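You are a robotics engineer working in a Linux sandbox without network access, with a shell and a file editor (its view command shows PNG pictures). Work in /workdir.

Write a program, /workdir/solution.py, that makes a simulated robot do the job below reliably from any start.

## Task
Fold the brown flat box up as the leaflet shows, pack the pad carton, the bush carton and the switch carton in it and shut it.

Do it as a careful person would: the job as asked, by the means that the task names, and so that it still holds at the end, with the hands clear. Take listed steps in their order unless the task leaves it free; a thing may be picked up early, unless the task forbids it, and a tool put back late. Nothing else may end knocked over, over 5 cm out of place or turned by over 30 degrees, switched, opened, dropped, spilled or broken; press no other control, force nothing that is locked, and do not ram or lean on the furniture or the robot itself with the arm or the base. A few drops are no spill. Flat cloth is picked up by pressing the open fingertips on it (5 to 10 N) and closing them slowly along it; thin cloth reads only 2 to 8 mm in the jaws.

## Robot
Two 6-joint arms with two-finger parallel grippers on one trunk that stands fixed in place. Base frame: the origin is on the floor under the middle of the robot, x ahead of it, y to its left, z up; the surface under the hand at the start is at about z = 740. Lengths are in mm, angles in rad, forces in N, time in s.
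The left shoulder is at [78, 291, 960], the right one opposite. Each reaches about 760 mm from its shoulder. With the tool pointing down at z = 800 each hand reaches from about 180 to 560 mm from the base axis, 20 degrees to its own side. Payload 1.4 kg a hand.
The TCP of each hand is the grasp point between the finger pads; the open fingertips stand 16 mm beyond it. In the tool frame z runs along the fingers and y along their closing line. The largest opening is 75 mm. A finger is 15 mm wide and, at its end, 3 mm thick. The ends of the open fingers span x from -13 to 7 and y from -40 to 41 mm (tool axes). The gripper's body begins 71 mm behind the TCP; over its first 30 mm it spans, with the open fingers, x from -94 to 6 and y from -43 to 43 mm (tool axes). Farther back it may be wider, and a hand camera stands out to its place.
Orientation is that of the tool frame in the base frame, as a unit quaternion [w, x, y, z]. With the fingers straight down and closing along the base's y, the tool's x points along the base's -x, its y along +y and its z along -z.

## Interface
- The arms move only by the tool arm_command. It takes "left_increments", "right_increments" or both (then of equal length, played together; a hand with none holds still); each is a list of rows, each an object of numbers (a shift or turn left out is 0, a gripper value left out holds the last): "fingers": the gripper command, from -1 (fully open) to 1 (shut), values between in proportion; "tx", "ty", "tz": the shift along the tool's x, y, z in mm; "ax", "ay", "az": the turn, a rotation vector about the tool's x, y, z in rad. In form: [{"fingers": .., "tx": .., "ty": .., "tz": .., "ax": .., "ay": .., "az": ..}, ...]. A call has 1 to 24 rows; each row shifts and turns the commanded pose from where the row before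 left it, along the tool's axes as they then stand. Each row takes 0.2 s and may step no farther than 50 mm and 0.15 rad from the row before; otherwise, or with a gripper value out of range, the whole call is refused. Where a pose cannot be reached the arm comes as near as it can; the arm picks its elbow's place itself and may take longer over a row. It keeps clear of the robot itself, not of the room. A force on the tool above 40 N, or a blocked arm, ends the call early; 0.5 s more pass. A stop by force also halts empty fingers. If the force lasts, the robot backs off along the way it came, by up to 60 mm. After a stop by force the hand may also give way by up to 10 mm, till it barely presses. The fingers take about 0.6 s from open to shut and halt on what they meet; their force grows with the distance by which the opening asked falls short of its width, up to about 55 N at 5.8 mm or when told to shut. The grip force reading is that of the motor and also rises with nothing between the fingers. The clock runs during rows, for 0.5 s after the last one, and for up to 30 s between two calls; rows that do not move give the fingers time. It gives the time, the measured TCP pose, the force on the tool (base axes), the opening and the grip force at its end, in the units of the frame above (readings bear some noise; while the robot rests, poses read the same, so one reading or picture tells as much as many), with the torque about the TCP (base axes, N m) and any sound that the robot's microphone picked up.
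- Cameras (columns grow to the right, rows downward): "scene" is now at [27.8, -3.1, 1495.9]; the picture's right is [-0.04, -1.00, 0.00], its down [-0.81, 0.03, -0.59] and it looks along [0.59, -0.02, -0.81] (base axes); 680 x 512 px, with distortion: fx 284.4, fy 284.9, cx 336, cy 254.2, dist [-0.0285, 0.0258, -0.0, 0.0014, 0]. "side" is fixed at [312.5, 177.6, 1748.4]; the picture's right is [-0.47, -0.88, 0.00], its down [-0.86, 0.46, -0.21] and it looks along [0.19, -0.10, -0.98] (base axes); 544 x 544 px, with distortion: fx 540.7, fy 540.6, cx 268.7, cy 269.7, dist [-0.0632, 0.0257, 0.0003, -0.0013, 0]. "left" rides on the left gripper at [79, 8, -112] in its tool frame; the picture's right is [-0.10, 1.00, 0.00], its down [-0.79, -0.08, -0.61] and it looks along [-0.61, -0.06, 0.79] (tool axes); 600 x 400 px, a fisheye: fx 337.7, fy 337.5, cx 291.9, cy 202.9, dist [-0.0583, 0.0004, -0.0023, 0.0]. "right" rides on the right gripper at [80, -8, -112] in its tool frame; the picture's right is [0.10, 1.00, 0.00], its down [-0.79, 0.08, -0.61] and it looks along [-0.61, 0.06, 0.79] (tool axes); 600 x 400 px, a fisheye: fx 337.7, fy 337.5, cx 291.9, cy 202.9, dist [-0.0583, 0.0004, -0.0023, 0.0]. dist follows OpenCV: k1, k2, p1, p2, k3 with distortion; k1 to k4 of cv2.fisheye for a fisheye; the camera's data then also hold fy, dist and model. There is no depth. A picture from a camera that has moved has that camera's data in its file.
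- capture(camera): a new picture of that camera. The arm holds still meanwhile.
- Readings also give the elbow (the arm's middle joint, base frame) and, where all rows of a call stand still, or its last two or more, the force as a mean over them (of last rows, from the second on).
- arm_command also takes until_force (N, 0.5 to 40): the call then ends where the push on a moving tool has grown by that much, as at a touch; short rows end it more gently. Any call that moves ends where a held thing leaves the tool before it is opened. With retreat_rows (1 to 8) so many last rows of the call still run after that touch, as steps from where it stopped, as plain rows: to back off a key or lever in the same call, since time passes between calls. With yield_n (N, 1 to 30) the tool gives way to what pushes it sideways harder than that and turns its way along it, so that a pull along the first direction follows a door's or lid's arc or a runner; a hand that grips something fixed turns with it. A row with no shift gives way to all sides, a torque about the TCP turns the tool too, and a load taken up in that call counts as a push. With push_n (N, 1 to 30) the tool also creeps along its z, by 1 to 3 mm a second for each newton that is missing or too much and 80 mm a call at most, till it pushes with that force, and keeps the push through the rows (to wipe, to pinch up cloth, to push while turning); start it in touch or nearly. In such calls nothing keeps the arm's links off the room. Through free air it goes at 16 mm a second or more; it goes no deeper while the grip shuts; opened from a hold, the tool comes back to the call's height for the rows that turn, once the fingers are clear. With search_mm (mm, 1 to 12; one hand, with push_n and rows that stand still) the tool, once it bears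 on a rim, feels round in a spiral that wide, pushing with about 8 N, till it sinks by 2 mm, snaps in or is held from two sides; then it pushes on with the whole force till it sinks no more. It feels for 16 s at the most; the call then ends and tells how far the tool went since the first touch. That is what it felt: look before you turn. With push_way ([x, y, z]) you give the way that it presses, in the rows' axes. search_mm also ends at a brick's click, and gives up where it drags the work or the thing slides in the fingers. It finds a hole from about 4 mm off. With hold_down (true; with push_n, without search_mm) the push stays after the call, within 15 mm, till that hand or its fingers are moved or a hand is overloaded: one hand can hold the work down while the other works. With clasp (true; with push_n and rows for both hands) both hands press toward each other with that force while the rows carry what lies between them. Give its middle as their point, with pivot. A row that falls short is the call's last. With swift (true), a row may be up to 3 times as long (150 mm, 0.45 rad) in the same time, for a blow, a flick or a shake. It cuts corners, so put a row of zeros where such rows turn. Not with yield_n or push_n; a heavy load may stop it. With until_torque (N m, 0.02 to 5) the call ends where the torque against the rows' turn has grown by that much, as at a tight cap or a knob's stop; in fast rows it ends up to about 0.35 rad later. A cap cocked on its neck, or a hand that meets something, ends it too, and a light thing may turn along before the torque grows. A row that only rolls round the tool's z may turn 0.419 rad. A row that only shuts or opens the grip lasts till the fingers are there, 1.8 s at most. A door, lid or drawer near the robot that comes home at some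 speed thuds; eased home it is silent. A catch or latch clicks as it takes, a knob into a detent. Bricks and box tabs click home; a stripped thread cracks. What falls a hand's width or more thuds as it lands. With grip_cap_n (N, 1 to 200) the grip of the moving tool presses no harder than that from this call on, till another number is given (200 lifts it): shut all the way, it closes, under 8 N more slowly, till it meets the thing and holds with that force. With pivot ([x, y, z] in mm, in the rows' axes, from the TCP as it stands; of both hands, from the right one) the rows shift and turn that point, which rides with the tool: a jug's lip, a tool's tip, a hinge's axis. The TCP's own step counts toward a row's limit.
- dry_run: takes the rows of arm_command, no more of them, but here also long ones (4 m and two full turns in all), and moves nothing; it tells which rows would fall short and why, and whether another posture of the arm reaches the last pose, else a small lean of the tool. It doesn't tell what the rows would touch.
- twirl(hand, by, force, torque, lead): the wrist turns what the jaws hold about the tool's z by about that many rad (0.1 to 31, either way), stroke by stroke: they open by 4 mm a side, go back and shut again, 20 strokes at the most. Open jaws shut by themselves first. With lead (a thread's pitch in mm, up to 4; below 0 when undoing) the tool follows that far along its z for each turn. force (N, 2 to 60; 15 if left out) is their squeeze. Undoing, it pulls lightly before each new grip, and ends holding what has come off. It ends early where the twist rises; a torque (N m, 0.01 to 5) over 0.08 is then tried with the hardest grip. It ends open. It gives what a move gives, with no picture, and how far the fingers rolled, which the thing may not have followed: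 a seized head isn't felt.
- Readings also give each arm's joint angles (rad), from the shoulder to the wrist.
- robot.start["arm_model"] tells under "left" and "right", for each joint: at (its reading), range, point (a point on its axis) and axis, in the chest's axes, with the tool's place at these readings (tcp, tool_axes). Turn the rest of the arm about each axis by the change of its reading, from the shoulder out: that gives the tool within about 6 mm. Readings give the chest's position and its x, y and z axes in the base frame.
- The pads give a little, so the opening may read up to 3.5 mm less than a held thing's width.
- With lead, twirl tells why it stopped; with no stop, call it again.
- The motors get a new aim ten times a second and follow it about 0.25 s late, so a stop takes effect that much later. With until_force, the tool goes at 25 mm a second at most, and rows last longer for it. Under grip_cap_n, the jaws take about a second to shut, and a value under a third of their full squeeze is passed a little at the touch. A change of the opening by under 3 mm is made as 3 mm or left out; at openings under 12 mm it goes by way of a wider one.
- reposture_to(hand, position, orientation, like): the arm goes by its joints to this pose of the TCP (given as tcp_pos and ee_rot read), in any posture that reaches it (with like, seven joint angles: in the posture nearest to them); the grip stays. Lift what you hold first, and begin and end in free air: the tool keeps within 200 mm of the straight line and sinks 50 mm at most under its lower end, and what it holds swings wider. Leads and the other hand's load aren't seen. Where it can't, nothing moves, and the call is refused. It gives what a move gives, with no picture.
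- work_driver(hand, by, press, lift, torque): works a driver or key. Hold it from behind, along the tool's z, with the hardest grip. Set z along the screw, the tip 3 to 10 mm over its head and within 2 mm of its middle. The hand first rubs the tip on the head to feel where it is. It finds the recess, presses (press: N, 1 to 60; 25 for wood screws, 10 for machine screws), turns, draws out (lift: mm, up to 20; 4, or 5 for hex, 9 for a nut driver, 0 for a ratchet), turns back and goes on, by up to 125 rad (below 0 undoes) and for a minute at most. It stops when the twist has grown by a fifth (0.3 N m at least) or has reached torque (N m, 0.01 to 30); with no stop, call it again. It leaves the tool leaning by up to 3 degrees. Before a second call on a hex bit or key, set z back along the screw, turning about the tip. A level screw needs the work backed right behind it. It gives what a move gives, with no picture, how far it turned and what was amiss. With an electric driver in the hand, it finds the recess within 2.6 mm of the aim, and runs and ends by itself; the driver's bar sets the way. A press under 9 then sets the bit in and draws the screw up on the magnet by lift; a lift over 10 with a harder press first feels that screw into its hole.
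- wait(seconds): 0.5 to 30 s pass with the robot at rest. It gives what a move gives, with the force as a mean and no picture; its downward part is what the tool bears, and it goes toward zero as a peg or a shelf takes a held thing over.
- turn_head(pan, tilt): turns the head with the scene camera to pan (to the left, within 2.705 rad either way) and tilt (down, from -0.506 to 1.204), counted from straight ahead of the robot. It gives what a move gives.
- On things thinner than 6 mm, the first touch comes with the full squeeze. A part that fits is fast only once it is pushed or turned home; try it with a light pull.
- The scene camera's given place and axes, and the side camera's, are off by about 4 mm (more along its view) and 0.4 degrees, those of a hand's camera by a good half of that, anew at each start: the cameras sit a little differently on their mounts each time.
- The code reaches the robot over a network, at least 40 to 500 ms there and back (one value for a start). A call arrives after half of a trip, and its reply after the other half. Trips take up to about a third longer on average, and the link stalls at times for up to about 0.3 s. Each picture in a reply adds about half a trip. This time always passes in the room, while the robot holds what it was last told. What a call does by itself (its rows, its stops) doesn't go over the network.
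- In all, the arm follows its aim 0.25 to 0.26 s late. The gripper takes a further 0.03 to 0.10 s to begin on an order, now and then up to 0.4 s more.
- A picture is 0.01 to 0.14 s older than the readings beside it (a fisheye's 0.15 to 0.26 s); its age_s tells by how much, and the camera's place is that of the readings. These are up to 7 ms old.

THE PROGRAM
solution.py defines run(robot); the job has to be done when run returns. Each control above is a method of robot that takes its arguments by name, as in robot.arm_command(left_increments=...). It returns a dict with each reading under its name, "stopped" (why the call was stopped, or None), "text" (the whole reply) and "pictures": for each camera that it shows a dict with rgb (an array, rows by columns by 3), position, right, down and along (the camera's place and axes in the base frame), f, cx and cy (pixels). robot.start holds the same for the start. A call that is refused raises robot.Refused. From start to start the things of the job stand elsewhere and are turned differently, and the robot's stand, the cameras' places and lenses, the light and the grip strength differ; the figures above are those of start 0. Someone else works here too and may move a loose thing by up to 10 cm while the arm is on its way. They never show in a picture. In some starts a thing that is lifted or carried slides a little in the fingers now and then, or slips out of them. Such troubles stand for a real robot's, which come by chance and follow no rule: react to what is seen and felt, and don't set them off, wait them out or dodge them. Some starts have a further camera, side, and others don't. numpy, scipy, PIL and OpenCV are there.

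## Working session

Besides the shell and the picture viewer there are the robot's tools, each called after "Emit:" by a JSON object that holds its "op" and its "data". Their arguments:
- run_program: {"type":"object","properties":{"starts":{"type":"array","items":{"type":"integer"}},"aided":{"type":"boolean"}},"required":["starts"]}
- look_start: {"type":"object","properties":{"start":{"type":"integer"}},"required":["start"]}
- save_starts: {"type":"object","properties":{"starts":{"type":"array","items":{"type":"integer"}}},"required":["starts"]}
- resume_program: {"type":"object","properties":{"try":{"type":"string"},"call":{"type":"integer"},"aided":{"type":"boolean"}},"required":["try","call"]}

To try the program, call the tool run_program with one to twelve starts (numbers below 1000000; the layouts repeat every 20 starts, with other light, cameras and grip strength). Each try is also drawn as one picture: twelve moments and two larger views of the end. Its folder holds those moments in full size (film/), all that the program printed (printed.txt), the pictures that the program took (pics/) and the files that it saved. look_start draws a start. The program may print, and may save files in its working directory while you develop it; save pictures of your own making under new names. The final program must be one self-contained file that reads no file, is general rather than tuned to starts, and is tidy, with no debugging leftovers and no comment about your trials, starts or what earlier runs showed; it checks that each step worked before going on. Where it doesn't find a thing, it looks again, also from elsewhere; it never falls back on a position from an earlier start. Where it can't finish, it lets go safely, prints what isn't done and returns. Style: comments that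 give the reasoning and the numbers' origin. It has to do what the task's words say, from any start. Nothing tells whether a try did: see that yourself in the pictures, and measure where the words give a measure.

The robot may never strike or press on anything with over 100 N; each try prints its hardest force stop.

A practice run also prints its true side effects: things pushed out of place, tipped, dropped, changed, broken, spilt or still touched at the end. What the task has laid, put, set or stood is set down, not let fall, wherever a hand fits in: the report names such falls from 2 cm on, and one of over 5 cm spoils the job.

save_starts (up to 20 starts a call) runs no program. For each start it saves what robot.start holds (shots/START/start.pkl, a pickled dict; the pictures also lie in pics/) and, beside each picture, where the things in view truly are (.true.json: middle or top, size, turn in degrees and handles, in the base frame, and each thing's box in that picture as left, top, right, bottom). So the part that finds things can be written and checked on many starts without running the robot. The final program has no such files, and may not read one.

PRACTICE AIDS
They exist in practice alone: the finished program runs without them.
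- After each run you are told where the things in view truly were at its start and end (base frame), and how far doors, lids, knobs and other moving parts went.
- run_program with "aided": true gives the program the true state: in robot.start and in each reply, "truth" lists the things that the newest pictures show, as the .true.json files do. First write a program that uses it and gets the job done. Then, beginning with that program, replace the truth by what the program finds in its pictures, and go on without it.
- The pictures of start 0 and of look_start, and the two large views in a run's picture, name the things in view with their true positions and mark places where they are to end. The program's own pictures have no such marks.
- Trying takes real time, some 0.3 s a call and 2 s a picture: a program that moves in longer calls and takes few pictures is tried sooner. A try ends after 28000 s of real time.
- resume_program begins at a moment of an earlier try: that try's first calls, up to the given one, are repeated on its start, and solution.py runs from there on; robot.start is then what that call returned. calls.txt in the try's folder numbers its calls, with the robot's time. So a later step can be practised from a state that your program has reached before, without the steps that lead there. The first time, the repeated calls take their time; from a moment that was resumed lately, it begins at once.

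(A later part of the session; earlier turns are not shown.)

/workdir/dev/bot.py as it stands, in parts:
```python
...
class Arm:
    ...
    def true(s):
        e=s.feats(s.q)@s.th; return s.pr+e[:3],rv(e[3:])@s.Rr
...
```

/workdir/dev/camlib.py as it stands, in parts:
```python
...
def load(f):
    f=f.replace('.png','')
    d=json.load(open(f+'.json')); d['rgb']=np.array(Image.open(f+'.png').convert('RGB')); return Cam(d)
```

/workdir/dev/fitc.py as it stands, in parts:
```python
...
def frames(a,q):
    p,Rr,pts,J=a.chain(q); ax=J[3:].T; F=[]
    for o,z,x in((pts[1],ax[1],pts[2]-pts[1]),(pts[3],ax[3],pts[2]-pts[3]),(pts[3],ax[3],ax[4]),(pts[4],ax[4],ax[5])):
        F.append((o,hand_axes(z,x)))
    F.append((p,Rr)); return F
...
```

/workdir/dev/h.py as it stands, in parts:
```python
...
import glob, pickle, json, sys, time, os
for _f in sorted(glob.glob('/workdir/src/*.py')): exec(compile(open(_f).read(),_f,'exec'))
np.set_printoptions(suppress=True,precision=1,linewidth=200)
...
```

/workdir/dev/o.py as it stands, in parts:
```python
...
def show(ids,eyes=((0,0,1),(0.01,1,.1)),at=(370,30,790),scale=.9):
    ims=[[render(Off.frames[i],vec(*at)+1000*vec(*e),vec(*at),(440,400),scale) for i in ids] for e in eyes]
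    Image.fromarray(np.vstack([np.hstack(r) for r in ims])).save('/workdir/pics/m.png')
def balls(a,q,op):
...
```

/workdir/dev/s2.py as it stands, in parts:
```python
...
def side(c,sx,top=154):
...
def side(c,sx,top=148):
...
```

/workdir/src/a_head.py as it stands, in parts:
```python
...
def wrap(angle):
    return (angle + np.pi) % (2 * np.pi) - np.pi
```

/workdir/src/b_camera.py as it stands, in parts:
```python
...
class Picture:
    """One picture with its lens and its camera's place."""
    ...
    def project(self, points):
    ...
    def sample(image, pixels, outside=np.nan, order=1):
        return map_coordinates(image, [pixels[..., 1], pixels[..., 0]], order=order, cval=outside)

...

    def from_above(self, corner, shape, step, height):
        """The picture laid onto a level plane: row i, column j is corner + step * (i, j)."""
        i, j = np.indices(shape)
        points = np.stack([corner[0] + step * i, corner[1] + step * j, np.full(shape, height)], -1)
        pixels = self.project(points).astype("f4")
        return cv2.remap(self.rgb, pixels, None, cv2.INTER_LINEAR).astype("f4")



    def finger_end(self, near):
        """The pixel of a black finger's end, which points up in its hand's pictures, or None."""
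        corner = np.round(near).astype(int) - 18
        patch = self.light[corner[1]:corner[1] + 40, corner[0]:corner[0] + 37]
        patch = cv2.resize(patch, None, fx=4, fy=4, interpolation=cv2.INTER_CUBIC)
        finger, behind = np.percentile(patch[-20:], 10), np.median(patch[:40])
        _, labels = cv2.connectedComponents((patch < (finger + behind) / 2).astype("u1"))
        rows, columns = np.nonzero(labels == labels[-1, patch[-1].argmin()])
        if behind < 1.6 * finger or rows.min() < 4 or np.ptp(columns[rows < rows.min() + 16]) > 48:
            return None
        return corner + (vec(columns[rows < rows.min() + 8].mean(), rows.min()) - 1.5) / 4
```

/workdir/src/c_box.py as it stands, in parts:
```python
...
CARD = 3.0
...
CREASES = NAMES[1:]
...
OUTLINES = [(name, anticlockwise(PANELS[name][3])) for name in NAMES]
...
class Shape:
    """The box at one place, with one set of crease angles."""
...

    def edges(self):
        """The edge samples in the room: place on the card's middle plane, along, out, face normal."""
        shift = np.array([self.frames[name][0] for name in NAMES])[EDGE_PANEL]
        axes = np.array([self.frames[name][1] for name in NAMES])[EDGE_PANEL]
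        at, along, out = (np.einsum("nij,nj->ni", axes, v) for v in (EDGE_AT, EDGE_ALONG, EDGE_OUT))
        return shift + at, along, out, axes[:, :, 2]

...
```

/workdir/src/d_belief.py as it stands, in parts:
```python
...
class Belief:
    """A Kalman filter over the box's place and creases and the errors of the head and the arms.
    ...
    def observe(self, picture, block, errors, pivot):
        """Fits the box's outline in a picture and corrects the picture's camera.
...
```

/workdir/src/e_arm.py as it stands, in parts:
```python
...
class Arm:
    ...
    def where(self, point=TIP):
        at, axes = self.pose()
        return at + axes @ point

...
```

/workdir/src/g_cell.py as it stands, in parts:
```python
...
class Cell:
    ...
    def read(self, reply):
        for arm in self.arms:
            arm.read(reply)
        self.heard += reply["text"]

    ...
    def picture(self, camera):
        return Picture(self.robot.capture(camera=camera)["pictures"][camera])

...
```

```bash
cd /workdir
cat dev/x5.py dev/x17.py dev/x23.py dev/x24.py dev/x25.py dev/x26.py; python3 - <<'E'
import json,glob
for k in range(20):
    T={}
    for f in glob.glob(f'/workdir/shots/{k}/pics/*.true.json'):
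        d=json.load(open(f))
        for t in (d if isinstance(d,list) else d.get('things',d)): T[t['name']]=t
    s=lambda n:(' %4d %4d %4d |'%(*T[n]['centre'][:2],T[n]['yaw']) if n in T else '      none      |')
    print('%2d'%k,s('brown flat box'),s('pad carton'),s('bush carton'),s('switch carton'),[n for n in T if 'brown' not in n and 'carton' not in n], len(glob.glob(f'/workdir/shots/{k}/pics/*side.png')), [T[n]['size'] for n in T if 'carton' in n and k<3])
E
```

```text
exec(open('/workdir/dev/h.py').read()); exec(open('/workdir/dev/s1.py').read())
def row(a,p,q):
    (p0,R0),(p1,R1)=p,q; return dict(zip(("tx","ty","tz","ax","ay","az"),np.r_[R0.T@(p1-p0),rotvec(R0.T@R1)].tolist()))
def run(robot):
    robot=Spy(robot); c=Cell(robot); b=c.belief; L,R=c.arms
    c.move({a:[Step(vec(300,420*a.side,950),DOWN,opening=75,speed=230)] for a in c.arms})
    pic=c.picture('scene'); place,score=find_blank(pic); b.mean[:3]=place; b.observe(pic,HEAD,np.kron(np.eye(2),pic.axes),pic.position)
    for a in c.arms:
        for (x,y,z),tilt,roll in (((260,130,880),0,0),((330,170,830),15,80),((400,40,820),20,-30),((300,-60,830),20,-90),((430,110,800),0,90),((300,60,790),10,30),((380,200,800),-10,0)):
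            at=vec(x,y*a.side,z)+vec(0,b.mean[1],0)*.5
            c.go(a,Step(at,easy_axes(a,at,tilt,roll),speed=230)); before=a.where(); pic,fit=c.look(a)
            LOG(a.name,'corr',a.where()-before,fit,b.mean[ARMS[a.name]][6:9])
        park(c,a)
    for k in range(2):
        drag(c,vec(400,30,np.pi),{L:(0,-95),R:(0,150)}); c.look(L); c.look(R); LOG(robot.say(),b.mean[:2],b.mean[2]/DEG)
    park(c); checkpoint(c,'placed')
    rng=np.random.default_rng(0); D=[]
    while len(D)<110:
        p=vec(rng.uniform(270,450),rng.uniform(-120,0),rng.uniform(730,800)); Rr=easy_axes(R,p,rng.uniform(0,25),rng.uniform(-100,100))
        d=rot(UP*rng.uniform(-1.6,1.6))@vec(0,1,0); q=p+d*300+UP*rng.uniform(-30,50); Rl=easy_axes(L,p+d*150,rng.uniform(-5,25),rng.uniform(-100,100))@rot(vec(rng.uniform(-.3,.3),0,0))
        P=[q-d*12*i for i in range(22)]
        if R.solve(p,Rr)[1]<.1 or min(L.solve(P[i],Rl)[1] for i in(0,10,21))<.1 or min(q[0],P[-1][0])<255: continue
        lr=[{},row(L,L.command,(P[0],Rl))]+[row(L,(P[i],Rl),(P[i+1],Rl)) for i in range(21)]; rr=[row(R,R.command,(p,Rr))]+[{}]*22
        try: D.append((p,Rr,P,Rl,robot.dry_run(left_increments=lr,right_increments=rr)['text']))
        except robot.Refused as e: LOG(e); break
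    pickle.dump(D,open('dry.pkl','wb')); LOG(D[0][-1][:600])
exec(open('/workdir/dev/s2.py').read())
def body(c):
    L,R=c.arms
    side(c,-1); drag(c,vec(385,30,np.pi),{L:(0,-155),R:(0,275)}); c.look(L); c.look(R); side(c,1)
    if ON: park(c); c.look(); checkpoint(c,'sides')
FROM='035_start13/far'
def run(robot):
    c=restore(Spy(robot),FROM); guarded(body,c)
exec(open('/workdir/dev/s3.py').read())
def body(c):
    L,R=c.arms
    if ON: c.look(); sync(c,*CREASES); LOG(c.robot.say()); c.belief.expect(('ear',-1,1),-44,2); c.look()
    drag(c,vec(368,0,np.pi),{L:(0,-155),R:(0,275)}); c.look(L); c.look(R)
    for a,sy in((L,-1),(R,1)):
        o=c.other(a); h=stand(c,o,0,-160 if sy>0 else 200,180+80*sy,12,70); bear(c,o,h,15)
        for sx in(1,-1):
            ear(c,a,sx,sy,log=False); c.belief.expect(('ear',sx,sy),88,3); c.belief.shaken(4,1); LOG(c.look(a)[1],c.robot.say())
        leave(c,o,h); park(c,a)
    if ON: park(c); c.look(); checkpoint(c,'ears'); LOG(c.robot.say())
    cam=vec(-1,0,0); at=W(c,0,30,3); hx=easy_axes(R,at,22,-62); h=at,hx,TIP; hover(c,R,at,hx)
    f=Fold(c,0,-71.5,(0,-1),.3)
    flick(c,L,f,f.axes(6,cam),40,105.5,4,(6,14,24,32,40,48,55),lambda:bear(c,R,h,16),20,log=False); f.refresh()
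    if ON and c.robot.angles()['front']<12: return
    roll(c,L,f,cam,18,log=False); leave(c,R,h)
    for k in('front','top','inner'): c.belief.expect(k,90,2)
    if ON: park(c); truebox(c); checkpoint(c,'front')
    h=grip_front(c,L); raise_back(c,L,R,h); park(c,R); c.h=carry(c,L,h,vec(410,80,150*DEG))
    if ON: truebox(c); checkpoint(c,'back')
FROM='061_start13/sides'
def run(robot):
    c=restore(Spy(robot),FROM); guarded(body,c)
exec(open('/workdir/dev/s4.py').read())
def body(c):
    L,R=c.arms
    h=carry(c,L,grip_front(c,L),vec(385,0,195*DEG),0); c.look(); raise_back(c,L,R,h); park(c,R); h=carry(c,L,h,vec(385,100,159*DEG))
    if ON: c.h=h; truebox(c); checkpoint(c,'back')
    for sx in(1,-1): wing(c,R,sx)
    park(c,R); c.h=h=carry(c,L,h,vec(395,0,198*DEG))
    if ON: truebox(c); checkpoint(c,'wings')
    fold_flap(c,R); park(c,R)
    if ON: truebox(c); checkpoint(c,'flap')
FROM='074_start13/front'
def run(robot):
    c=restore(Spy(robot),FROM); guarded(body,c)
exec(open('/workdir/dev/s4.py').read())
def body(c):
    L,R=c.arms; h=c.h; L.step=Step(*h,force=-UP*8)
    wing(c,R,1); h=carry(c,L,h,vec(380,100,147*DEG)); wing(c,R,-1)
    park(c,R); c.h=h=carry(c,L,h,vec(395,0,198*DEG))
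    fold_flap(c,R); park(c,R); h=carry(c,L,h,vec(368,115,180*DEG)); let_go(c,L,h); park(c,L)
    if ON: truebox(c); checkpoint(c,'flap')
    shut(c,L,R)
FROM='075_start13/back'
def run(robot):
    c=restore(Spy(robot),FROM); guarded(body,c)
exec(open('/workdir/dev/s4.py').read())
def body(c):
    L,R=c.arms; let_go(c,L,carry(c,L,grip_front(c,L),vec(368,0,np.pi))); park(c,L); c.look()
    pack(c,'pad carton',0); pack(c,'bush carton',-58); pack(c,'switch carton',58)
    if ON: truebox(c); checkpoint(c,'packed')
    shut(c,L,R)
FROM='076_start13/flap'
def run(robot):
    c=restore(Spy(robot),FROM); guarded(body,c)
 0   474   96  164 |   552  339 -108 |   488 -307   61 |   596 -232  -68 | [] 1 [[74.0, 54.0, 17.0], [60.0, 32.0, 20.0], [64.0, 30.0, 22.0]]
 1   453  179  145 |   451  482  143 |   496 -338 -166 |   561  -79  -78 | [] 1 [[74.0, 54.0, 17.0], [60.0, 32.0, 20.0], [64.0, 30.0, 22.0]]
 2   313  218  166 |   426  457  -38 |   225 -283 -134 |   516   20   22 | [] 1 [[74.0, 54.0, 17.0], [60.0, 32.0, 20.0], [64.0, 30.0, 22.0]]
 3   371 -137  152 |   528  155 -164 |   579 -421 -161 |   492 -386    1 | [] 1 []
 4   295  -14 -178 |   271  326  116 |   503 -250   -6 |   396 -402   65 | [] 1 []
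 5   336  -81  167 |   535  195  -36 |   541 -308  -63 |   542  -86  -76 | [] 1 []
 6   304 -101  169 |   392  236 -143 |   342 -546   17 |   469 -445  177 | [] 1 []
 7   361   99  149 |   445  377  -62 |   536 -180  156 |   427 -210 -123 | [] 1 []
 8   375  -43  166 |   607  274 -127 |   419 -402  -11 |   446 -513   72 | [] 1 []
 9   355  121 -165 |   384  497 -124 |   355 -316  -28 |   445 -251   69 | [] 1 []
10   443   50  158 |   398  358  176 |   504 -366   -2 |   586 -403  154 | [] 1 []
11   356    7   39 |   311  376  164 |   397 -226  -14 |   510 -332  177 | [] 1 []
12   466  -64   13 |   497  339  -63 |   436 -369   81 |   304 -413  -15 | [] 1 []
13   374   34  172 |   377  341  -11 |   601 -307   54 |   410 -372  -56 | [] 1 []
14   358   51  147 |   500  396 -151 |   432 -231 -146 |   329 -381  -82 | [] 1 []
15   280  196 -157 |   398  462  147 |   590 -127  112 |   402 -322   45 | [] 1 []
16   334  114  157 |   342  449   66 |   304 -281   62 |   577 -292 -164 | [] 1 []
17   281   56 -171 |   383  301 -157 |   359 -429 -148 |   453 -268   19 | [] 1 []
18   399 -122 -163 |   372  364  118 |   519 -498 -134 |   660 -454  147 | [] 1 []
19   362  166  152 |   419  461 -111 |   380 -187  165 |   464  -70  -70 | [] 1 []
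```

```bash
cd /workdir; cat > /tmp/ov.py <<'E'
import pickle,glob
for f in sorted(glob.glob('/workdir/src/*.py')): exec(open(f).read())
ims=[]
for k in range(20):
    s=pickle.load(open(f'/workdir/shots/{k}/start.pkl','rb')); p=Picture(s['pictures']['scene'])
    v=p.from_above((0,-700),(200,311),4.5,TABLE)[::-1,::-1].astype('u1').copy()
    for x in(200,400,600): cv2.line(v,(0,199-int(x/4.5)),(12,199-int(x/4.5)),(255,0,0),1)
    cv2.putText(v,str(k),(14,22),0,.7,(255,255,0),2); ims.append(v)
cv2.imwrite('/workdir/pics/m.png',np.vstack([np.hstack(ims[i:i+5]) for i in range(0,20,5)])[...,::-1])
E
python3 /tmp/ov.py
```

```text
(no output)
```

View /workdir/pics/m.png

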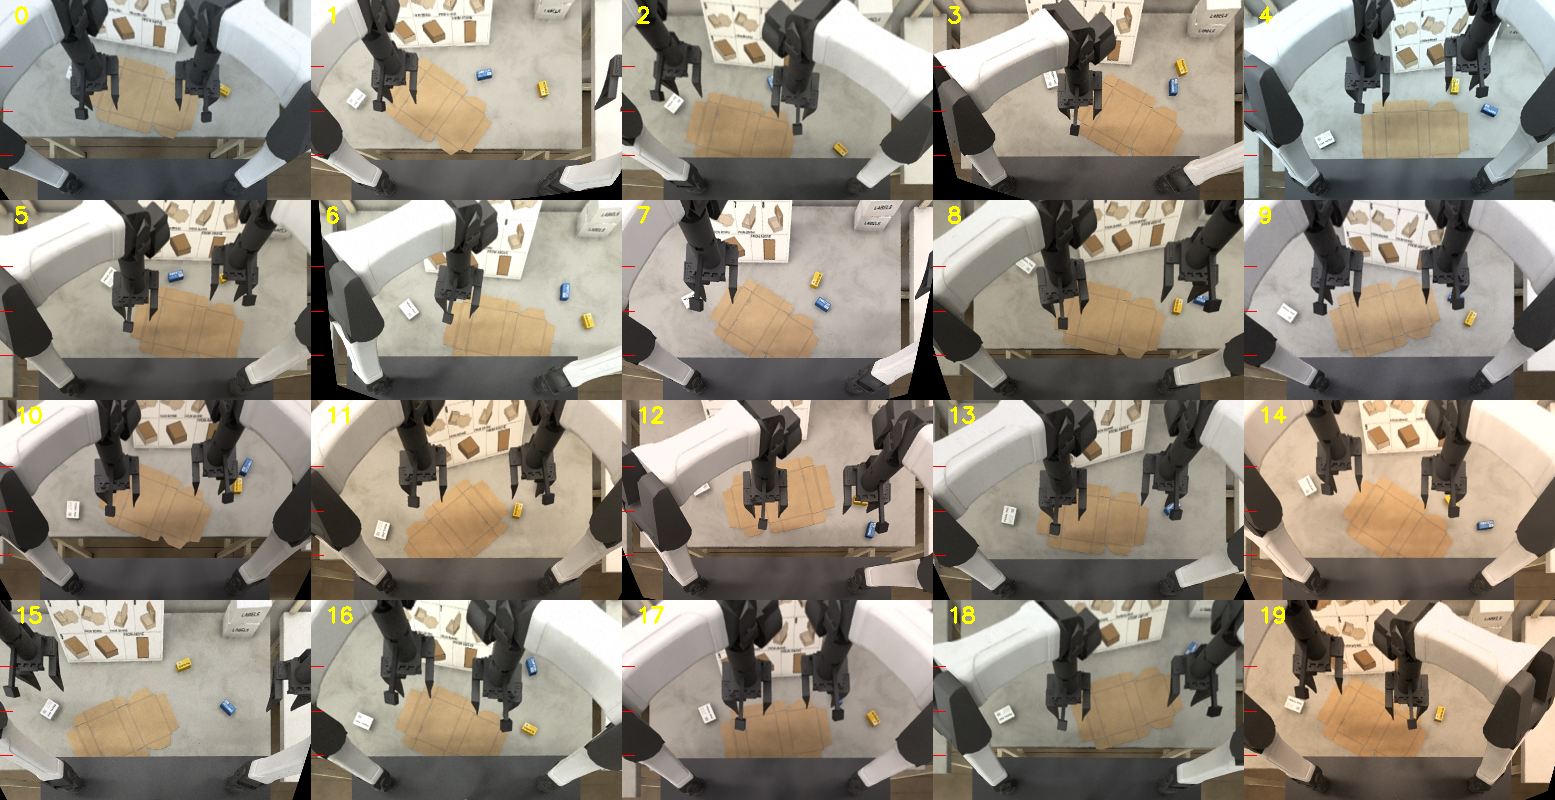

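```bash
cd /workdir; ls runs/074*/pics/*png | sed 's/.*pics.//' | tr '\n' ' '; grep -h "op [0-9]" runs/07[1-6]*/log.txt | grep -E "grip|top" | cut -c1-70 | head -12
```

```text
153_scene.png 154_scene.png 155_scene.png 164_left.png 165_right.png 178_left.png 190_left.png 204_right.png 215_right.png 220_scene.png 223_left.png 266_scene.png 267_scene.png 271_scene.png 273_scene.png 275_scene.png 282_scene.png 283_scene.png    at [-0.1 -2.3 -0.3] op 2.2 F [ 2. -0.  0.] #236 box [383, 8, 779] -
   grip [ 1.  -0.3 -2.6] op 2.0 F [-0.5  0.2  0.6] #254 
   top [-0.9  2.5 -4.3] op 2.2 F [ 0.   3.6 -2. ] #256 box [387, 99, 7
   grip [-1.2 -0.5 -2.4] op 2.2 F [0.4 0.7 0. ] #260 
   top [ 0.7 -2.1 -3.2] op 2.2 F [ 2.5  4.3 -1.2] #262 box [388, 97, 7
   top [-4.   2.1 -6.8] op 2.2 F [-3.  2.  2.] #272 box [395, -2, 741]
   grip [ 1.5 -0.4 -2.9] op 2.0 F [0.1 0.7 0.5] #254 box [388, 98, 742
   top [ 1.6  5.9 -4. ] op 2.5 F [ 0.6  2.2 -2.3] #256 box [387, 101, 
   grip [-0.4 -1.6 -2.1] op 2.0 F [0.5 0.4 1.5] #262 box [383, 99, 741
   top [ 0.8 -0.4 -1.3] op 2.8 F [ 1.4  2.6 -1.5] #264 box [383, 98, 7
   top [-5.6  2.6 -6.4] op 2.0 F [-4.  3. -0.] #273 back=13 lid=19 fla
```

```bash
cd /workdir/runs/074_start13/pics; python3 -c "
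import cv2,numpy as np
fs='164_left 178_left 204_right 215_right'.split()
a=[cv2.imread(f+'.png') for f in fs]
b=[cv2.resize(cv2.imread(f+'_scene.png')[200:360,220:460],(600,400),interpolation=cv2.INTER_CUBIC) for f in('153','220')]
cv2.imwrite('/workdir/pics/m.png',np.vstack([np.hstack(a[:2]),np.hstack(a[2:]),np.hstack(b)]))"
```

```text
(no output)
```

View /workdir/pics/m.png

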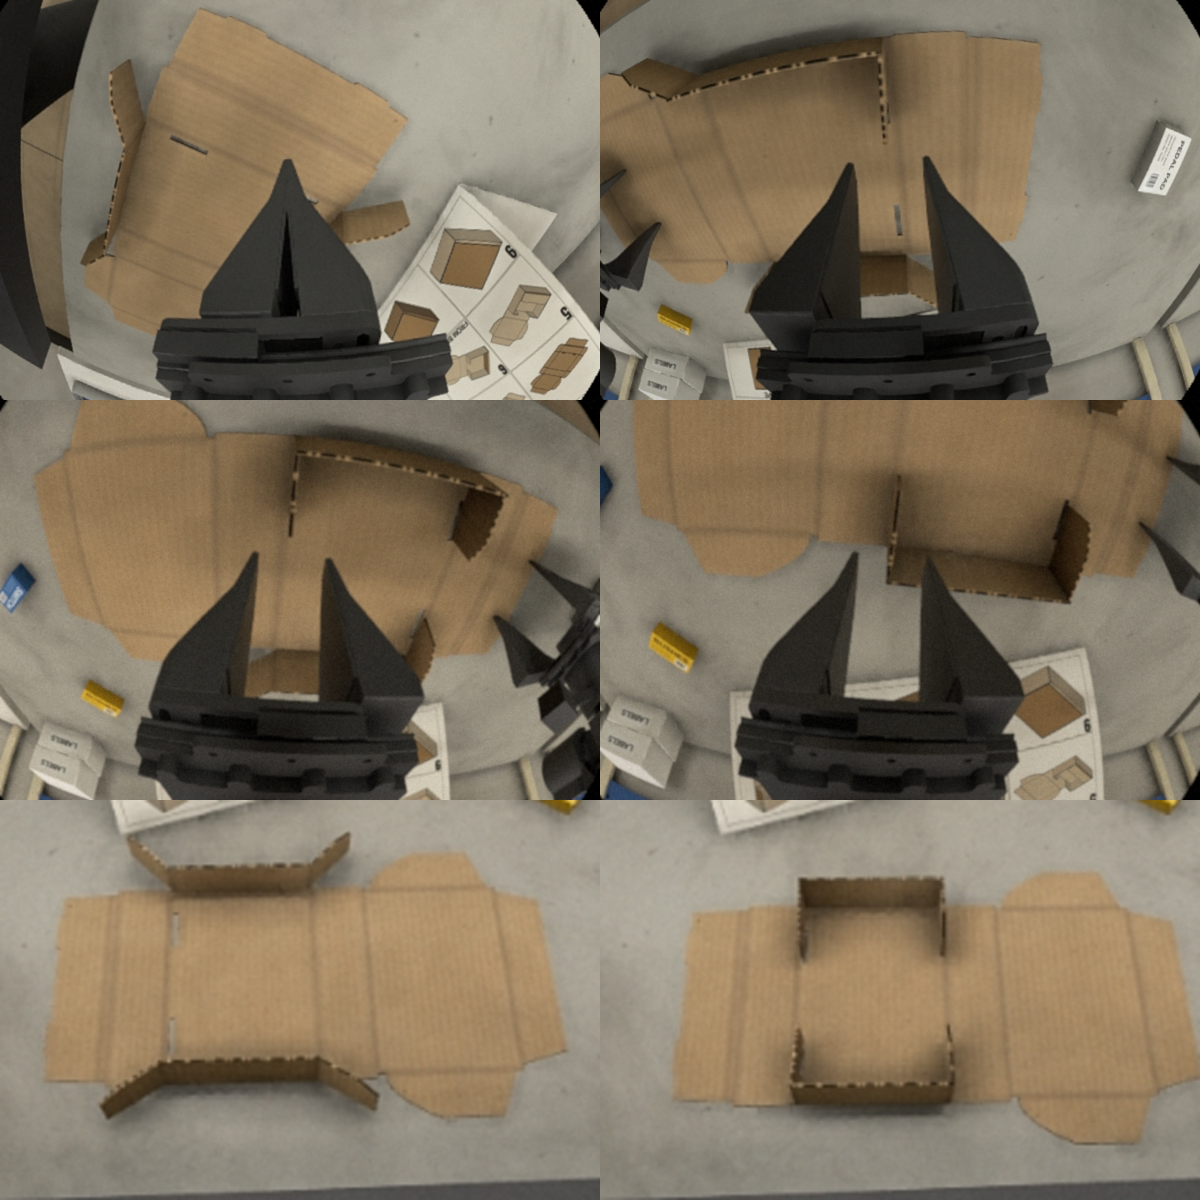

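```bash
cd /workdir; cp -r src dev/src_old; sed -i "s#/workdir/src/\*.py#'+globals().get('SRC','/workdir/dev/src_old')+'/*.py#" dev/h.py; cat > src/f_find.py <<'E'
# ---------------------------------------------------------------- finding things on the bench

class View:
    """A picture laid onto a level plane, in colours relative to the bench's own.

    Row i, column j shows the place corner + step * (i, j).
    """

    def __init__(self, picture, height, corner=(60.0, -720.0), shape=(180, 360), step=4.0):
        self.eye, self.height, self.corner, self.step = picture.position, height, vec(*corner), step
        self.places = self.corner + step * np.moveaxis(np.indices(shape), 0, -1)
        pixels = picture.project(np.dstack([self.places, np.full(shape, height)])).astype("f4")
        rgb = cv2.remap(picture.rgb, pixels, None, cv2.INTER_LINEAR).astype("f4")
        # Of the bright part of the view, the bench is the widest stretch and less brown than card.
        light, brown = rgb.mean(-1), (rgb[..., 0] - rgb[..., 2]) / (rgb.sum(-1) + 10)
        bright = light > 0.65 * np.percentile(light, 90)
        rgb /= np.median(rgb[bright & (brown < np.percentile(brown[bright], 20) + 0.04)], 0)
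        self.light = rgb.mean(-1)
        self.red, self.green, self.blue = np.moveaxis(rgb, -1, 0) / (rgb.sum(-1) + 0.05)
        brown = self.red - self.blue
        self.card = (brown > 0.08) & (brown < 0.35) & (self.light > 0.5)
        self.bench = (np.abs(brown) < 0.05) & (self.light > 0.6)

    def cells(self, points):
        """Where points of the room appear, as OpenCV's column and row in sixteenths."""
        rays = points - self.eye
        places = self.eye[:2] + rays[:, :2] * (self.height - self.eye[2]) / rays[:, 2:]
        return ((places - self.corner)[:, ::-1] / self.step * 16).round().astype("i4")

    def mask(self, solids):
        mask = np.zeros(self.light.shape, "u1")
        for corners in solids:
            cv2.fillConvexPoly(mask, cv2.convexHull(self.cells(corners)), 1, shift=4)
        return mask

    def match(self, evidence, solids, band):
        """The shift at which solids cover most evidence and a band of mm around them least."""
        mask = self.mask(solids)
        around = cv2.dilate(mask, np.ones((1 + 2 * int(band / self.step),) * 2))
        column, row, width, height = cv2.boundingRect(around)
        template = (2.0 * mask - around)[row:row + height, column:column + width].astype("f4")
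        evidence = np.pad(evidence, ((height // 2,) * 2, (width // 2,) * 2)).astype("f4")
        score = cv2.matchTemplate(evidence, template, cv2.TM_CCORR) / np.abs(template).sum()
        best = np.unravel_index(score.argmax(), score.shape)
        return score[best], (vec(*best) - (row + height // 2, column + width // 2)) * self.step


def find_box(picture, angles):
    """The place and turn of the box, folded to these angles, and the share of it that matches."""
    view = View(picture, TABLE + CARD)
    evidence = view.card * 1.0 - view.bench
    middle, found = view.places.mean((0, 1)), []
    for yaw in np.arange(0, 360, 3) * DEG:
        score, shift = view.match(evidence, Shape(np.r_[middle, yaw, angles]).panels(), 16)
        found.append((score, *(middle + shift), yaw))
    return vec(*max(found)[1:]), max(found)[0]


def find_bench_edge(picture):
    """The x from which on the bench is seen. The robot's own table hides any edge nearer than 190."""
    view = View(picture, TABLE)
    top = cv2.morphologyEx((view.bench | view.card).astype("u1"), cv2.MORPH_OPEN, np.ones((15, 1)))
    ahead = np.abs(view.places[0, :, 1]) < 450
    return float(np.median(view.places[top.argmax(0), 0, 0][ahead]))


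# Length, width and height, measured in rectified pictures like the blank.
CARTONS = {"pad": (74, 54, 17), "bush": (60, 32, 20), "switch": (64, 30, 22)}


def carton_evidence(view, name):
    """From 1 where the view has this carton's colour to -1 where it has another; 0 on black."""
    if name == "bush":
        level = view.green - view.blue - 0.21  # yellow; card stays under 0.17 even in shade
    elif name == "switch":
        level = view.blue - view.red - 0.11
    else:
        # White is told from the grey bench by the light nearby, as shade falls on both alike.
        window = (1 + 2 * int(70 / view.step),) * 2
        weight = view.bench + 1e-3
        nearby = cv2.blur(view.light * weight, window) / cv2.blur(weight, window)
        level = np.minimum(view.light / nearby - 1.1, 0.07 - np.abs(view.red - view.blue))
    evidence = np.clip(level / 0.04, -1, 1) * (view.light > 0.25)
    return cv2.morphologyEx(evidence, cv2.MORPH_CLOSE, np.ones((1 + int(9 / view.step),) * 2))  # print


def find_carton(picture, name, near=None, floor=TABLE):
    """A carton's place and turn, anywhere on the bench or within 130 mm of near; else None."""
    size = vec(*CARTONS[name])
    window = ((110.0, -680.0), (220, 454), 3.0) if near is None else (near[:2] - 130, (174, 174), 1.5)
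    view = View(picture, floor + size[2], *window)
    evidence = carton_evidence(view, name)
    # The white carton's shaded sides are as grey as the bench, so only its top counts.
    levels = (1,) if name == "pad" else (0, 1)
    corners = np.array([(x, y, z) for x in (-0.5, 0.5) for y in (-0.5, 0.5) for z in levels]) * size

    def solid(place):
        return [corners @ rot(UP * place[2]).T + (*place[:2], floor)]

    middle, found = view.places.mean((0, 1)), []
    for yaw in np.arange(0, 180, 10) * DEG:
        score, shift = view.match(evidence, solid([*middle, yaw]), 9)
        found.append((score, *(middle + shift), yaw))
    place = vec(*max(found)[1:])
    for stride in (4, 4, 2, 2, 1, 1):
        for way in np.diag([1, 1, 2 * DEG]) * stride:
            place = max((place, place - way, place + way),
                        key=lambda trial: (view.mask(solid(trial)) * evidence).sum())
    return place if max(found)[0] > 0.55 else None


E
python3 - <<'E'
s=open('/workdir/src/b_camera.py').read()
i=s.index('    def from_above'); j=s.index('    def finger_end')
s=s[:i]+'''    def contrast(self, pixels, normals):
        """The steepest change of light or colour across each pixel's edge, within 1.5 px of it."""
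        line = pixels[:, None] + normals[:, None] * np.arange(-2.5, 3)[None, :, None]
        light, brown = np.log(self.sample(self.light, line) + 5), self.sample(self.brown, line)
        change = np.abs(light[:, 2:] - light[:, :-2]) + 2.5 * np.abs(brown[:, 2:] - brown[:, :-2])
        return np.nan_to_num((change * (0.7, 1, 1, 0.7)).max(1))

'''+s[j:]
open('/workdir/src/b_camera.py','w').write(s.rstrip()+'\n\n\n')
s=open('/workdir/src/c_box.py').read()
s=s.replace('''    def edges(self):
''','''    def panels(self):
        """The corners of each panel in the room."""
        return [self.frames[name][0] + outline @ self.frames[name][1][:, :2].T for name, outline in OUTLINES]

    def edges(self):
''')
open('/workdir/src/c_box.py','w').write(s.rstrip()+'\n\n\n')
E
cat > /tmp/tf.py <<'E'
import pickle,glob,json,time
for f in sorted(glob.glob('/workdir/src/[a-f]*.py')): exec(open(f).read())
np.set_printoptions(suppress=True,precision=0)
for k in range(20):
    s=pickle.load(open(f'/workdir/shots/{k}/start.pkl','rb')); p=Picture(s['pictures']['scene']); T={}
    for f in glob.glob(f'/workdir/shots/{k}/pics/*.true.json'):
        d=json.load(open(f))
        for t in (d if isinstance(d,list) else d.get('things',d)): T[t['name']]=t
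    t0=time.time(); b,sc=find_box(p,np.zeros(len(CREASES))); t=T['brown flat box']; t1=time.time()
    o='%2d box %s %.0f sc %.2f edge %.0f'%(k,b[:2]-t['centre'][:2],wrap(b[2]-t['yaw']*DEG)/DEG,sc,find_bench_edge(p))
    B=Belief(); B.mean[:3]=b; B.observe(p,HEAD,np.kron(np.eye(2),p.axes),p.position)
    for n in CARTONS:
        t=T[n+' carton']; q=find_carton(p,n); o+=' | '+n[:3]+(' none' if q is None else ' %s %.0f'%(q[:2]-t['centre'][:2],wrap(2*(q[2]-t['yaw']*DEG))/2/DEG))
    print(o,'%.1f %.1f'%(t1-t0,time.time()-t1))
E
python3 /tmp/tf.py
```

```text
 0 box [-4. 10.] 1 sc 0.75 edge 284 | pad [ 142. -408.] -78 | bus none | swi none 0.5 0.4
 1 box [-7. -1.] -1 sc 0.81 edge 228 | pad [-2.  4.] 1 | bus none | swi [-4.  2.] -4 0.5 0.4
 2 box [-3.  0.] -1 sc 0.78 edge 192 | pad [2. 2.] 0 | bus none | swi none 0.5 0.4
 3 box [7. 7.] 1 sc 0.76 edge 196 | pad [ 114. -322.] -26 | bus [ 8. 14.] -3 | swi [10.  8.] -3 0.5 0.4
 4 box [-5.  0.] 1 sc 0.81 edge 188 | pad [-2.  4.] -0 | bus none | swi [0. 4.] -3 0.5 0.4
 5 box [ 2. -9.] 1 sc 0.81 edge 188 | pad [4. 0.] 2 | bus none | swi [ 4. -2.] 0 0.5 0.4
 6 box [6. 7.] -1 sc 0.74 edge 196 | pad [ 6. 14.] 3 | bus none | swi [ 4. 12.] -7 0.5 0.4
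 7 box [-3.  3.] -2 sc 0.80 edge 192 | pad [ 212. -402.] 62 | bus none | swi [2. 4.] 1 0.5 0.4
 8 box [-5.  1.] -1 sc 0.77 edge 232 | pad [-0.  2.] -1 | bus [-2.  8.] 1 | swi none 0.5 0.4
 9 box [ 3. -3.] 0 sc 0.89 edge 192 | pad [4. 2.] 0 | bus none | swi none 0.5 0.4
10 box [-1.  4.] 1 sc 0.75 edge 284 | pad [-0.  4.] 4 | bus [-0. 16.] 16 | swi [2. 6.] -2 0.5 0.4
11 box [-2. -5.] 0 sc 0.80 edge 188 | pad [2. 2.] 0 | bus none | swi none 0.5 0.4
12 box [ 4. -2.] -1 sc 0.70 edge 240 | pad [ 60. 156.] -33 | bus none | swi [6. 4.] -5 0.4 0.4
13 box [-4.  0.] -1 sc 0.76 edge 184 | pad [-2.  2.] -1 | bus none | swi none 0.5 0.4
14 box [0. 3.] 0 sc 0.85 edge 188 | pad [0. 4.] 1 | bus none | swi [2. 4.] 4 0.5 0.4
15 box [2. 2.] 1 sc 0.80 edge 196 | pad [4. 6.] 3 | bus [0. 6.] 20 | swi [6. 6.] -1 0.5 0.4
16 box [8. 4.] -1 sc 0.80 edge 200 | pad [6. 4.] -0 | bus none | swi [14.  6.] -6 0.5 0.4
17 box [-3.  6.] 0 sc 0.74 edge 188 | pad [-0.  8.] -1 | bus none | swi none 0.5 0.4
18 box [-1.  4.] 1 sc 0.84 edge 236 | pad [6. 8.] -0 | bus none | swi none 0.5 0.4
19 box [0. 4.] 1 sc 0.77 edge 192 | pad [6. 6.] 1 | bus none | swi none 0.5 0.4
```

```bash
cd /workdir; cat > /tmp/tf2.py <<'E'
import pickle,glob,json,time
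for f in sorted(glob.glob('/workdir/src/[a-f]*.py')): exec(open(f).read())
np.set_printoptions(suppress=True,precision=2)
ims=[]
for k in (1,2,3,4,6,7,9,11,14,15,17,19):
    s=pickle.load(open(f'/workdir/shots/{k}/start.pkl','rb')); p=Picture(s['pictures']['scene']); T={}
    for f in glob.glob(f'/workdir/shots/{k}/pics/*.true.json'):
        d=json.load(open(f))
        for t in (d if isinstance(d,list) else d.get('things',d)): T[t['name']]=t
    v=View(p,760); o='%2d'%k
    g=(v.green-v.blue)[v.card]; o+=' card g-b %s'%np.percentile(g,[50,99])
    for n in CARTONS:
        m=np.linalg.norm(v.places-T[n+' carton']['centre'][:2],axis=2)<14
        o+=' | '+n+' %s'%np.percentile({'pad':v.light,'bush':v.green-v.blue,'switch':v.blue-v.red}[n][m],[20,50,80])
        u=p.project(vec(*T[n+' carton']['centre'])).astype(int); ims.append(cv2.resize(p.rgb[u[1]-20:u[1]+20,u[0]-20:u[0]+20],None,fx=3,fy=3,interpolation=cv2.INTER_NEAREST))
    print(o)
cv2.imwrite('/workdir/pics/m.png',np.vstack([np.hstack(ims[i::3]) for i in range(3)])[...,::-1])
E
python3 /tmp/tf2.py
```

```text
 1 card g-b [0.07 0.17] | pad [1.27 1.28 1.28] | bush [0.2  0.22 0.24] | switch [0.09 0.14 0.21]
 2 card g-b [0.07 0.14] | pad [1.23 1.39 1.41] | bush [0.14 0.21 0.23] | switch [0.04 0.1  0.13]
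 3 card g-b [0.07 0.19] | pad [1.15 1.42 1.43] | bush [0.14 0.22 0.27] | switch [0.15 0.22 0.24]
 4 card g-b [0.07 0.19] | pad [1.22 1.28 1.28] | bush [0.12 0.2  0.22] | switch [0.12 0.17 0.21]
 6 card g-b [0.07 0.2 ] | pad [1.1  1.25 1.26] | bush [0.2  0.21 0.23] | switch [0.11 0.13 0.15]
 7 card g-b [0.06 0.19] | pad [0.31 0.43 1.24] | bush [0.21 0.23 0.26] | switch [0.08 0.13 0.2 ]
 9 card g-b [0.07 0.18] | pad [1.32 1.4  1.41] | bush [0.18 0.21 0.23] | switch [-0.04  0.01  0.03]
11 card g-b [0.07 0.19] | pad [1.3  1.36 1.39] | bush [0.2  0.23 0.26] | switch [-0.09 -0.07 -0.05]
14 card g-b [0.07 0.1 ] | pad [1.13 1.28 1.29] | bush [-0.01  0.01  0.16] | switch [0.13 0.19 0.21]
15 card g-b [0.07 0.19] | pad [1.26 1.34 1.37] | bush [0.2  0.22 0.26] | switch [0.13 0.17 0.24]
17 card g-b [0.07 0.19] | pad [1.27 1.42 1.48] | bush [0.17 0.22 0.25] | switch [0.01 0.02 0.02]
19 card g-b [0.07 0.17] | pad [1.26 1.36 1.39] | bush [0.15 0.2  0.23] | switch [-0.01 -0.    0.  ]
```

View /workdir/pics/m.png

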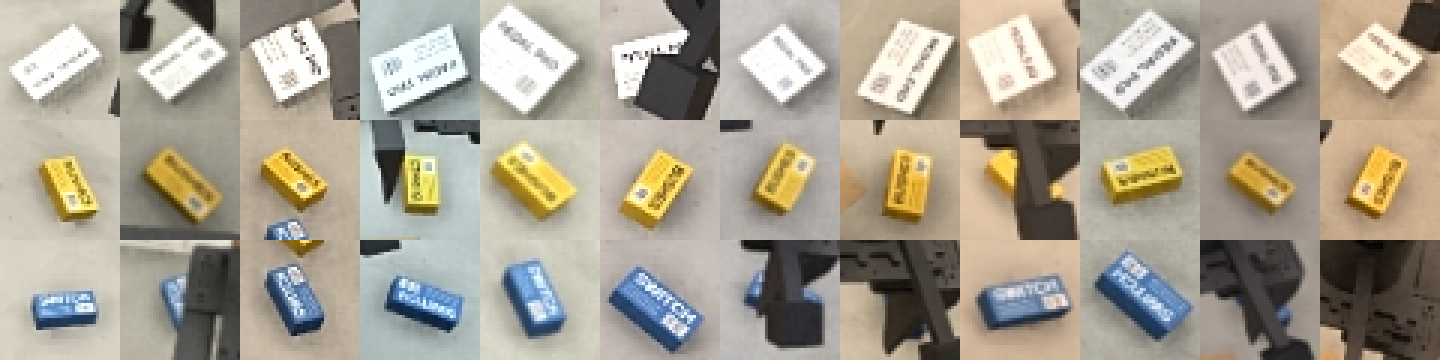

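```bash
cd /workdir; python3 - <<'E'
s=open('src/f_find.py').read()
s=s.replace('''view.green - view.blue - 0.21  # yellow; card stays under 0.17 even in shade''','''view.green - view.blue - np.abs(view.red - view.green) / 2 - 0.085  # yellow, not brown''')
s=s.replace("view.blue - view.red - 0.11","view.blue - view.red - 0.07")
s=s.replace("np.ones((1 + int(9 / view.step),) * 2))  # print","np.ones((1 + 2 * int(7 / view.step),) * 2))  # print")
s=s.replace("solid([*middle, yaw]), 9)","solid([*middle, yaw]), 15)")
s=s.replace("    return place if max(found)[0] > 0.55 else None","    global SC; SC=max(found)[0]\n    return place if max(found)[0] > 0.7 else None")
open('src/f_find.py','w').write(s)
s=open('/tmp/tf.py').read()
s=s.replace("o+=' | '+n[:3]+","o+=' | %.2f'%SC+").replace("o='%2d box %s %.0f sc %.2f edge %.0f'%(k,b[:2]-t['centre'][:2],wrap(b[2]-t['yaw']*DEG)/DEG,sc,find_bench_edge(p))","o='%2d'%k").replace(",'%.1f %.1f'%(t1-t0,time.time()-t1)","")
open('/tmp/tf.py','w').write(s)
E
python3 /tmp/tf.py
```

```text
 0 | 0.78 [ 140. -412.] -78 | 0.70 none | 0.49 none
 1 | 0.92 [-6.  0.] 1 | 0.84 [-6. -2.] 0 | 0.92 [-6. -2.] 0
 2 | 0.90 [-0. -2.] 0 | 0.85 [-4.  2.] -2 | 0.65 none
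 3 | 0.74 [ 110. -324.] -26 | 0.82 [10.  6.] -1 | 0.81 [10.  6.] -1
 4 | 0.92 [-8.  0.] -0 | 0.73 [-0. 10.] 26 | 0.89 [-2.  2.] -1
 5 | 0.75 [ 0. -2.] 2 | 0.59 none | 0.91 [ 0. -4.] 0
 6 | 0.93 [ 2. 10.] 3 | 0.81 [ 2. 10.] 5 | 0.85 [ 4. 10.] -3
 7 | 0.73 [ 208. -404.] 62 | 0.90 [-0.  2.] 0 | 0.89 [2. 2.] -1
 8 | 0.84 [-4. -0.] -1 | 0.84 [-2.  0.] 1 | 0.49 none
 9 | 0.92 [ 2. -0.] 0 | 0.84 [ 4. -0.] -2 | 0.55 none
10 | 0.92 [-4.  2.] 4 | 0.70 [-2.  6.] 14 | 0.89 [2. 2.] 0
11 | 0.86 [-0. -2.] 0 | 0.85 [ 0. -2.] 0 | 0.49 none
12 | 0.62 none | 0.56 none | 0.76 [ 4. -0.] -3
13 | 0.94 [-4. -0.] -1 | 0.49 none | 0.59 none
14 | 0.77 [-2.  0.] 1 | 0.61 none | 0.81 [0. 0.] 2
15 | 0.92 [0. 2.] 3 | 0.89 [4. 4.] 0 | 0.87 [4. 2.] -1
16 | 0.94 [2. 0.] -0 | 0.85 [ 8. -0.] -2 | 0.81 [10.  2.] 0
17 | 0.93 [-4.  4.] -1 | 0.82 [-0.  6.] 6 | 0.49 none
18 | 0.95 [4. 6.] -0 | 0.51 none | 0.64 none
19 | 0.71 [4. 4.] 1 | 0.89 [0. 4.] -1 | 0.49 none
```

```bash
cd /workdir; python3 - <<'E'
s=open('src/f_find.py').read()
i=s.index("        weight = view.bench + 1e-3"); j=s.index("def find_carton")
s=s[:i]+'''        weight = (view.bench & (view.light < 1.12)) + 1e-3 * (view.light > 0.6) + 1e-6
        nearby = np.minimum(cv2.blur(view.light * weight, window) / cv2.blur(weight, window), 1.08)
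        level = np.minimum(view.light / nearby - 1.1, 0.07 - np.abs(view.red - view.blue))
    evidence = np.clip(level / 0.04, -1, 1) * ((level > 0) | (view.light > 0.45))
    # Print and bar codes are under 14 mm wide. A patch longer than any carton is the leaflet.
    evidence = cv2.morphologyEx(evidence, cv2.MORPH_CLOSE, np.ones((1 + 2 * int(7 / view.step),) * 2))
    _, labels, boxes, _ = cv2.connectedComponentsWithStats((evidence > 0.3).astype("u1"))
    return np.where((boxes[labels, 2:4].max(-1) * view.step > 125) & (labels > 0), -1, evidence)


'''+s[j:]
open('src/f_find.py','w').write(s)
E
python3 /tmp/tf.py
```

```text
 0 | 0.42 none | 0.57 none | 0.47 none
 1 | 0.94 [-4.  0.] -1 | 0.84 [-6. -2.] 0 | 0.92 [-6. -2.] 0
 2 | 0.82 [ 0. -2.] -2 | 0.76 [-4.  2.] -2 | 0.49 none
 3 | 0.46 none | 0.82 [10.  6.] -1 | 0.81 [10.  6.] -1
 4 | 0.47 none | 0.71 [-2.  8.] 18 | 0.89 [-2.  2.] -1
 5 | 0.60 none | 0.47 none | 0.91 [ 0. -4.] 0
 6 | 0.94 [ 2. 10.] 3 | 0.81 [ 2. 10.] 5 | 0.85 [ 4. 10.] -3
 7 | 0.49 none | 0.90 [-0.  2.] 0 | 0.89 [2. 2.] -1
 8 | 0.44 none | 0.84 [-2.  0.] 1 | 0.48 none
 9 | 0.92 [ 2. -0.] 0 | 0.84 [ 4. -0.] -2 | 0.47 none
10 | 0.94 [-2.  4.] 0 | 0.53 none | 0.83 [-0.  2.] 0
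11 | 0.86 [-0. -2.] 0 | 0.85 [ 0. -4.] -4 | 0.48 none
12 | 0.43 none | 0.54 none | 0.76 [ 4. -0.] -3
13 | 0.97 [-4.  0.] -1 | 0.53 none | 0.54 none
14 | 0.78 [-2.  0.] 1 | 0.45 none | 0.81 [0. 0.] 2
15 | 0.94 [0. 2.] 3 | 0.89 [4. 4.] 0 | 0.87 [4. 2.] -1
16 | 0.95 [4. 2.] -0 | 0.85 [ 8. -0.] -2 | 0.81 [10.  2.] 0
17 | 0.94 [-4.  4.] -1 | 0.82 [-0.  6.] 6 | 0.46 none
18 | 0.95 [4. 6.] -2 | 0.51 none | 0.52 none
19 | 0.71 [4. 2.] 1 | 0.89 [0. 4.] -1 | 0.48 none
```

```bash
cd /workdir; cat > /tmp/tf3.py <<'E'
import pickle,glob,json,time
for f in sorted(glob.glob('/workdir/src/[a-f]*.py')): exec(open(f).read())
ims=[]
for k in (4,8,12):
    s=pickle.load(open(f'/workdir/shots/{k}/start.pkl','rb')); p=Picture(s['pictures']['scene'])
    v=View(p,757,(110.0, -680.0), (220, 454), 3.0)
    ims.append(np.vstack([(np.clip((v.light-.7)*350,0,255))[::-1,::-1],(np.clip(128+(v.red-v.blue)*1500,0,255))[::-1,::-1]]).astype('u1'))
cv2.imwrite('/workdir/pics/m.png',np.hstack(ims))
E
python3 /tmp/tf3.py
```

```text
(no output)
```

View /workdir/pics/m.png

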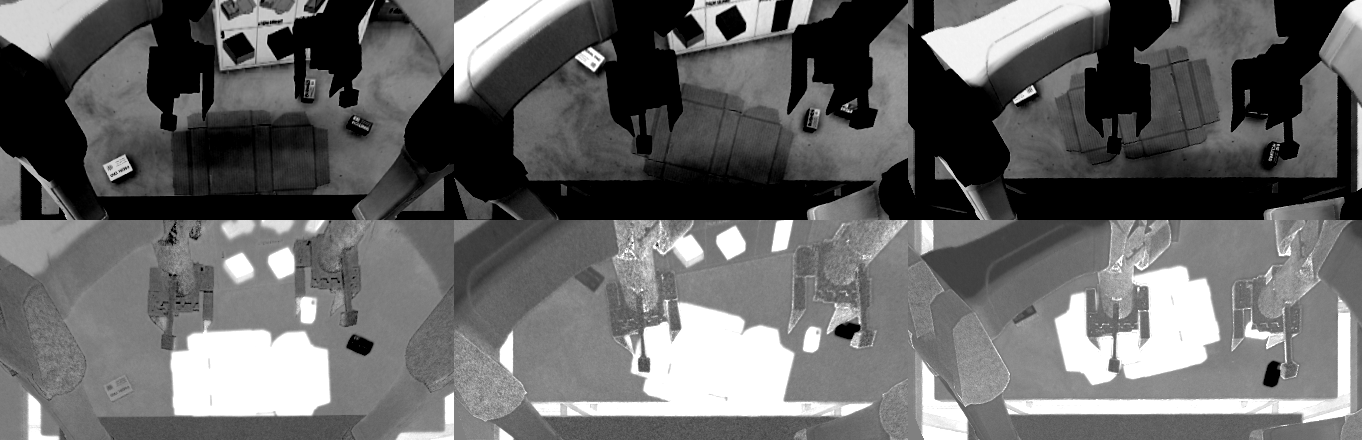

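```bash
cd /workdir; python3 - <<'E'
s=open('src/f_find.py').read()
i=s.index("    # Print and bar codes"); j=s.index("def find_carton")
s=s[:i]+'''    # A patch longer than any carton is the leaflet or an arm. Print leaves gaps of up to 14 mm.
    _, labels, boxes, _ = cv2.connectedComponentsWithStats((evidence > 0.3).astype("u1"))
    evidence[(boxes[labels, 2:4].max(-1) * view.step > 125) & (labels > 0)] = -1
    return cv2.morphologyEx(evidence, cv2.MORPH_CLOSE, np.ones((1 + 2 * int(7 / view.step),) * 2))


'''+s[j:]
open('src/f_find.py','w').write(s)
E
python3 /tmp/tf.py | cut -c1-26 | paste - - - -
```

```text
 0 | 0.42 none | 0.57 none	 1 | 0.94 [-4.  0.] -1 | 0	 2 | 0.82 [ 0. -2.] -2 | 0	 3 | 0.48 none | 0.82 [10.
 4 | 0.69 none | 0.71 [-2.	 5 | 0.60 none | 0.47 none	 6 | 0.94 [ 2. 10.] 3 | 0.	 7 | 0.49 none | 0.90 [-0.
 8 | 0.74 [-4. -2.] 1 | 0.	 9 | 0.92 [ 2. -0.] 0 | 0.	10 | 0.94 [-2.  4.] 0 | 0.	11 | 0.86 [-0. -2.] 0 | 0.
12 | 0.45 none | 0.54 none	13 | 0.97 [-4.  0.] -1 | 0	14 | 0.78 [-2.  0.] 1 | 0.	15 | 0.94 [0. 2.] 3 | 0.89
16 | 0.95 [4. 2.] -0 | 0.8	17 | 0.94 [-4.  4.] -1 | 0	18 | 0.95 [4. 6.] -2 | 0.5	19 | 0.71 [4. 2.] 1 | 0.89
```

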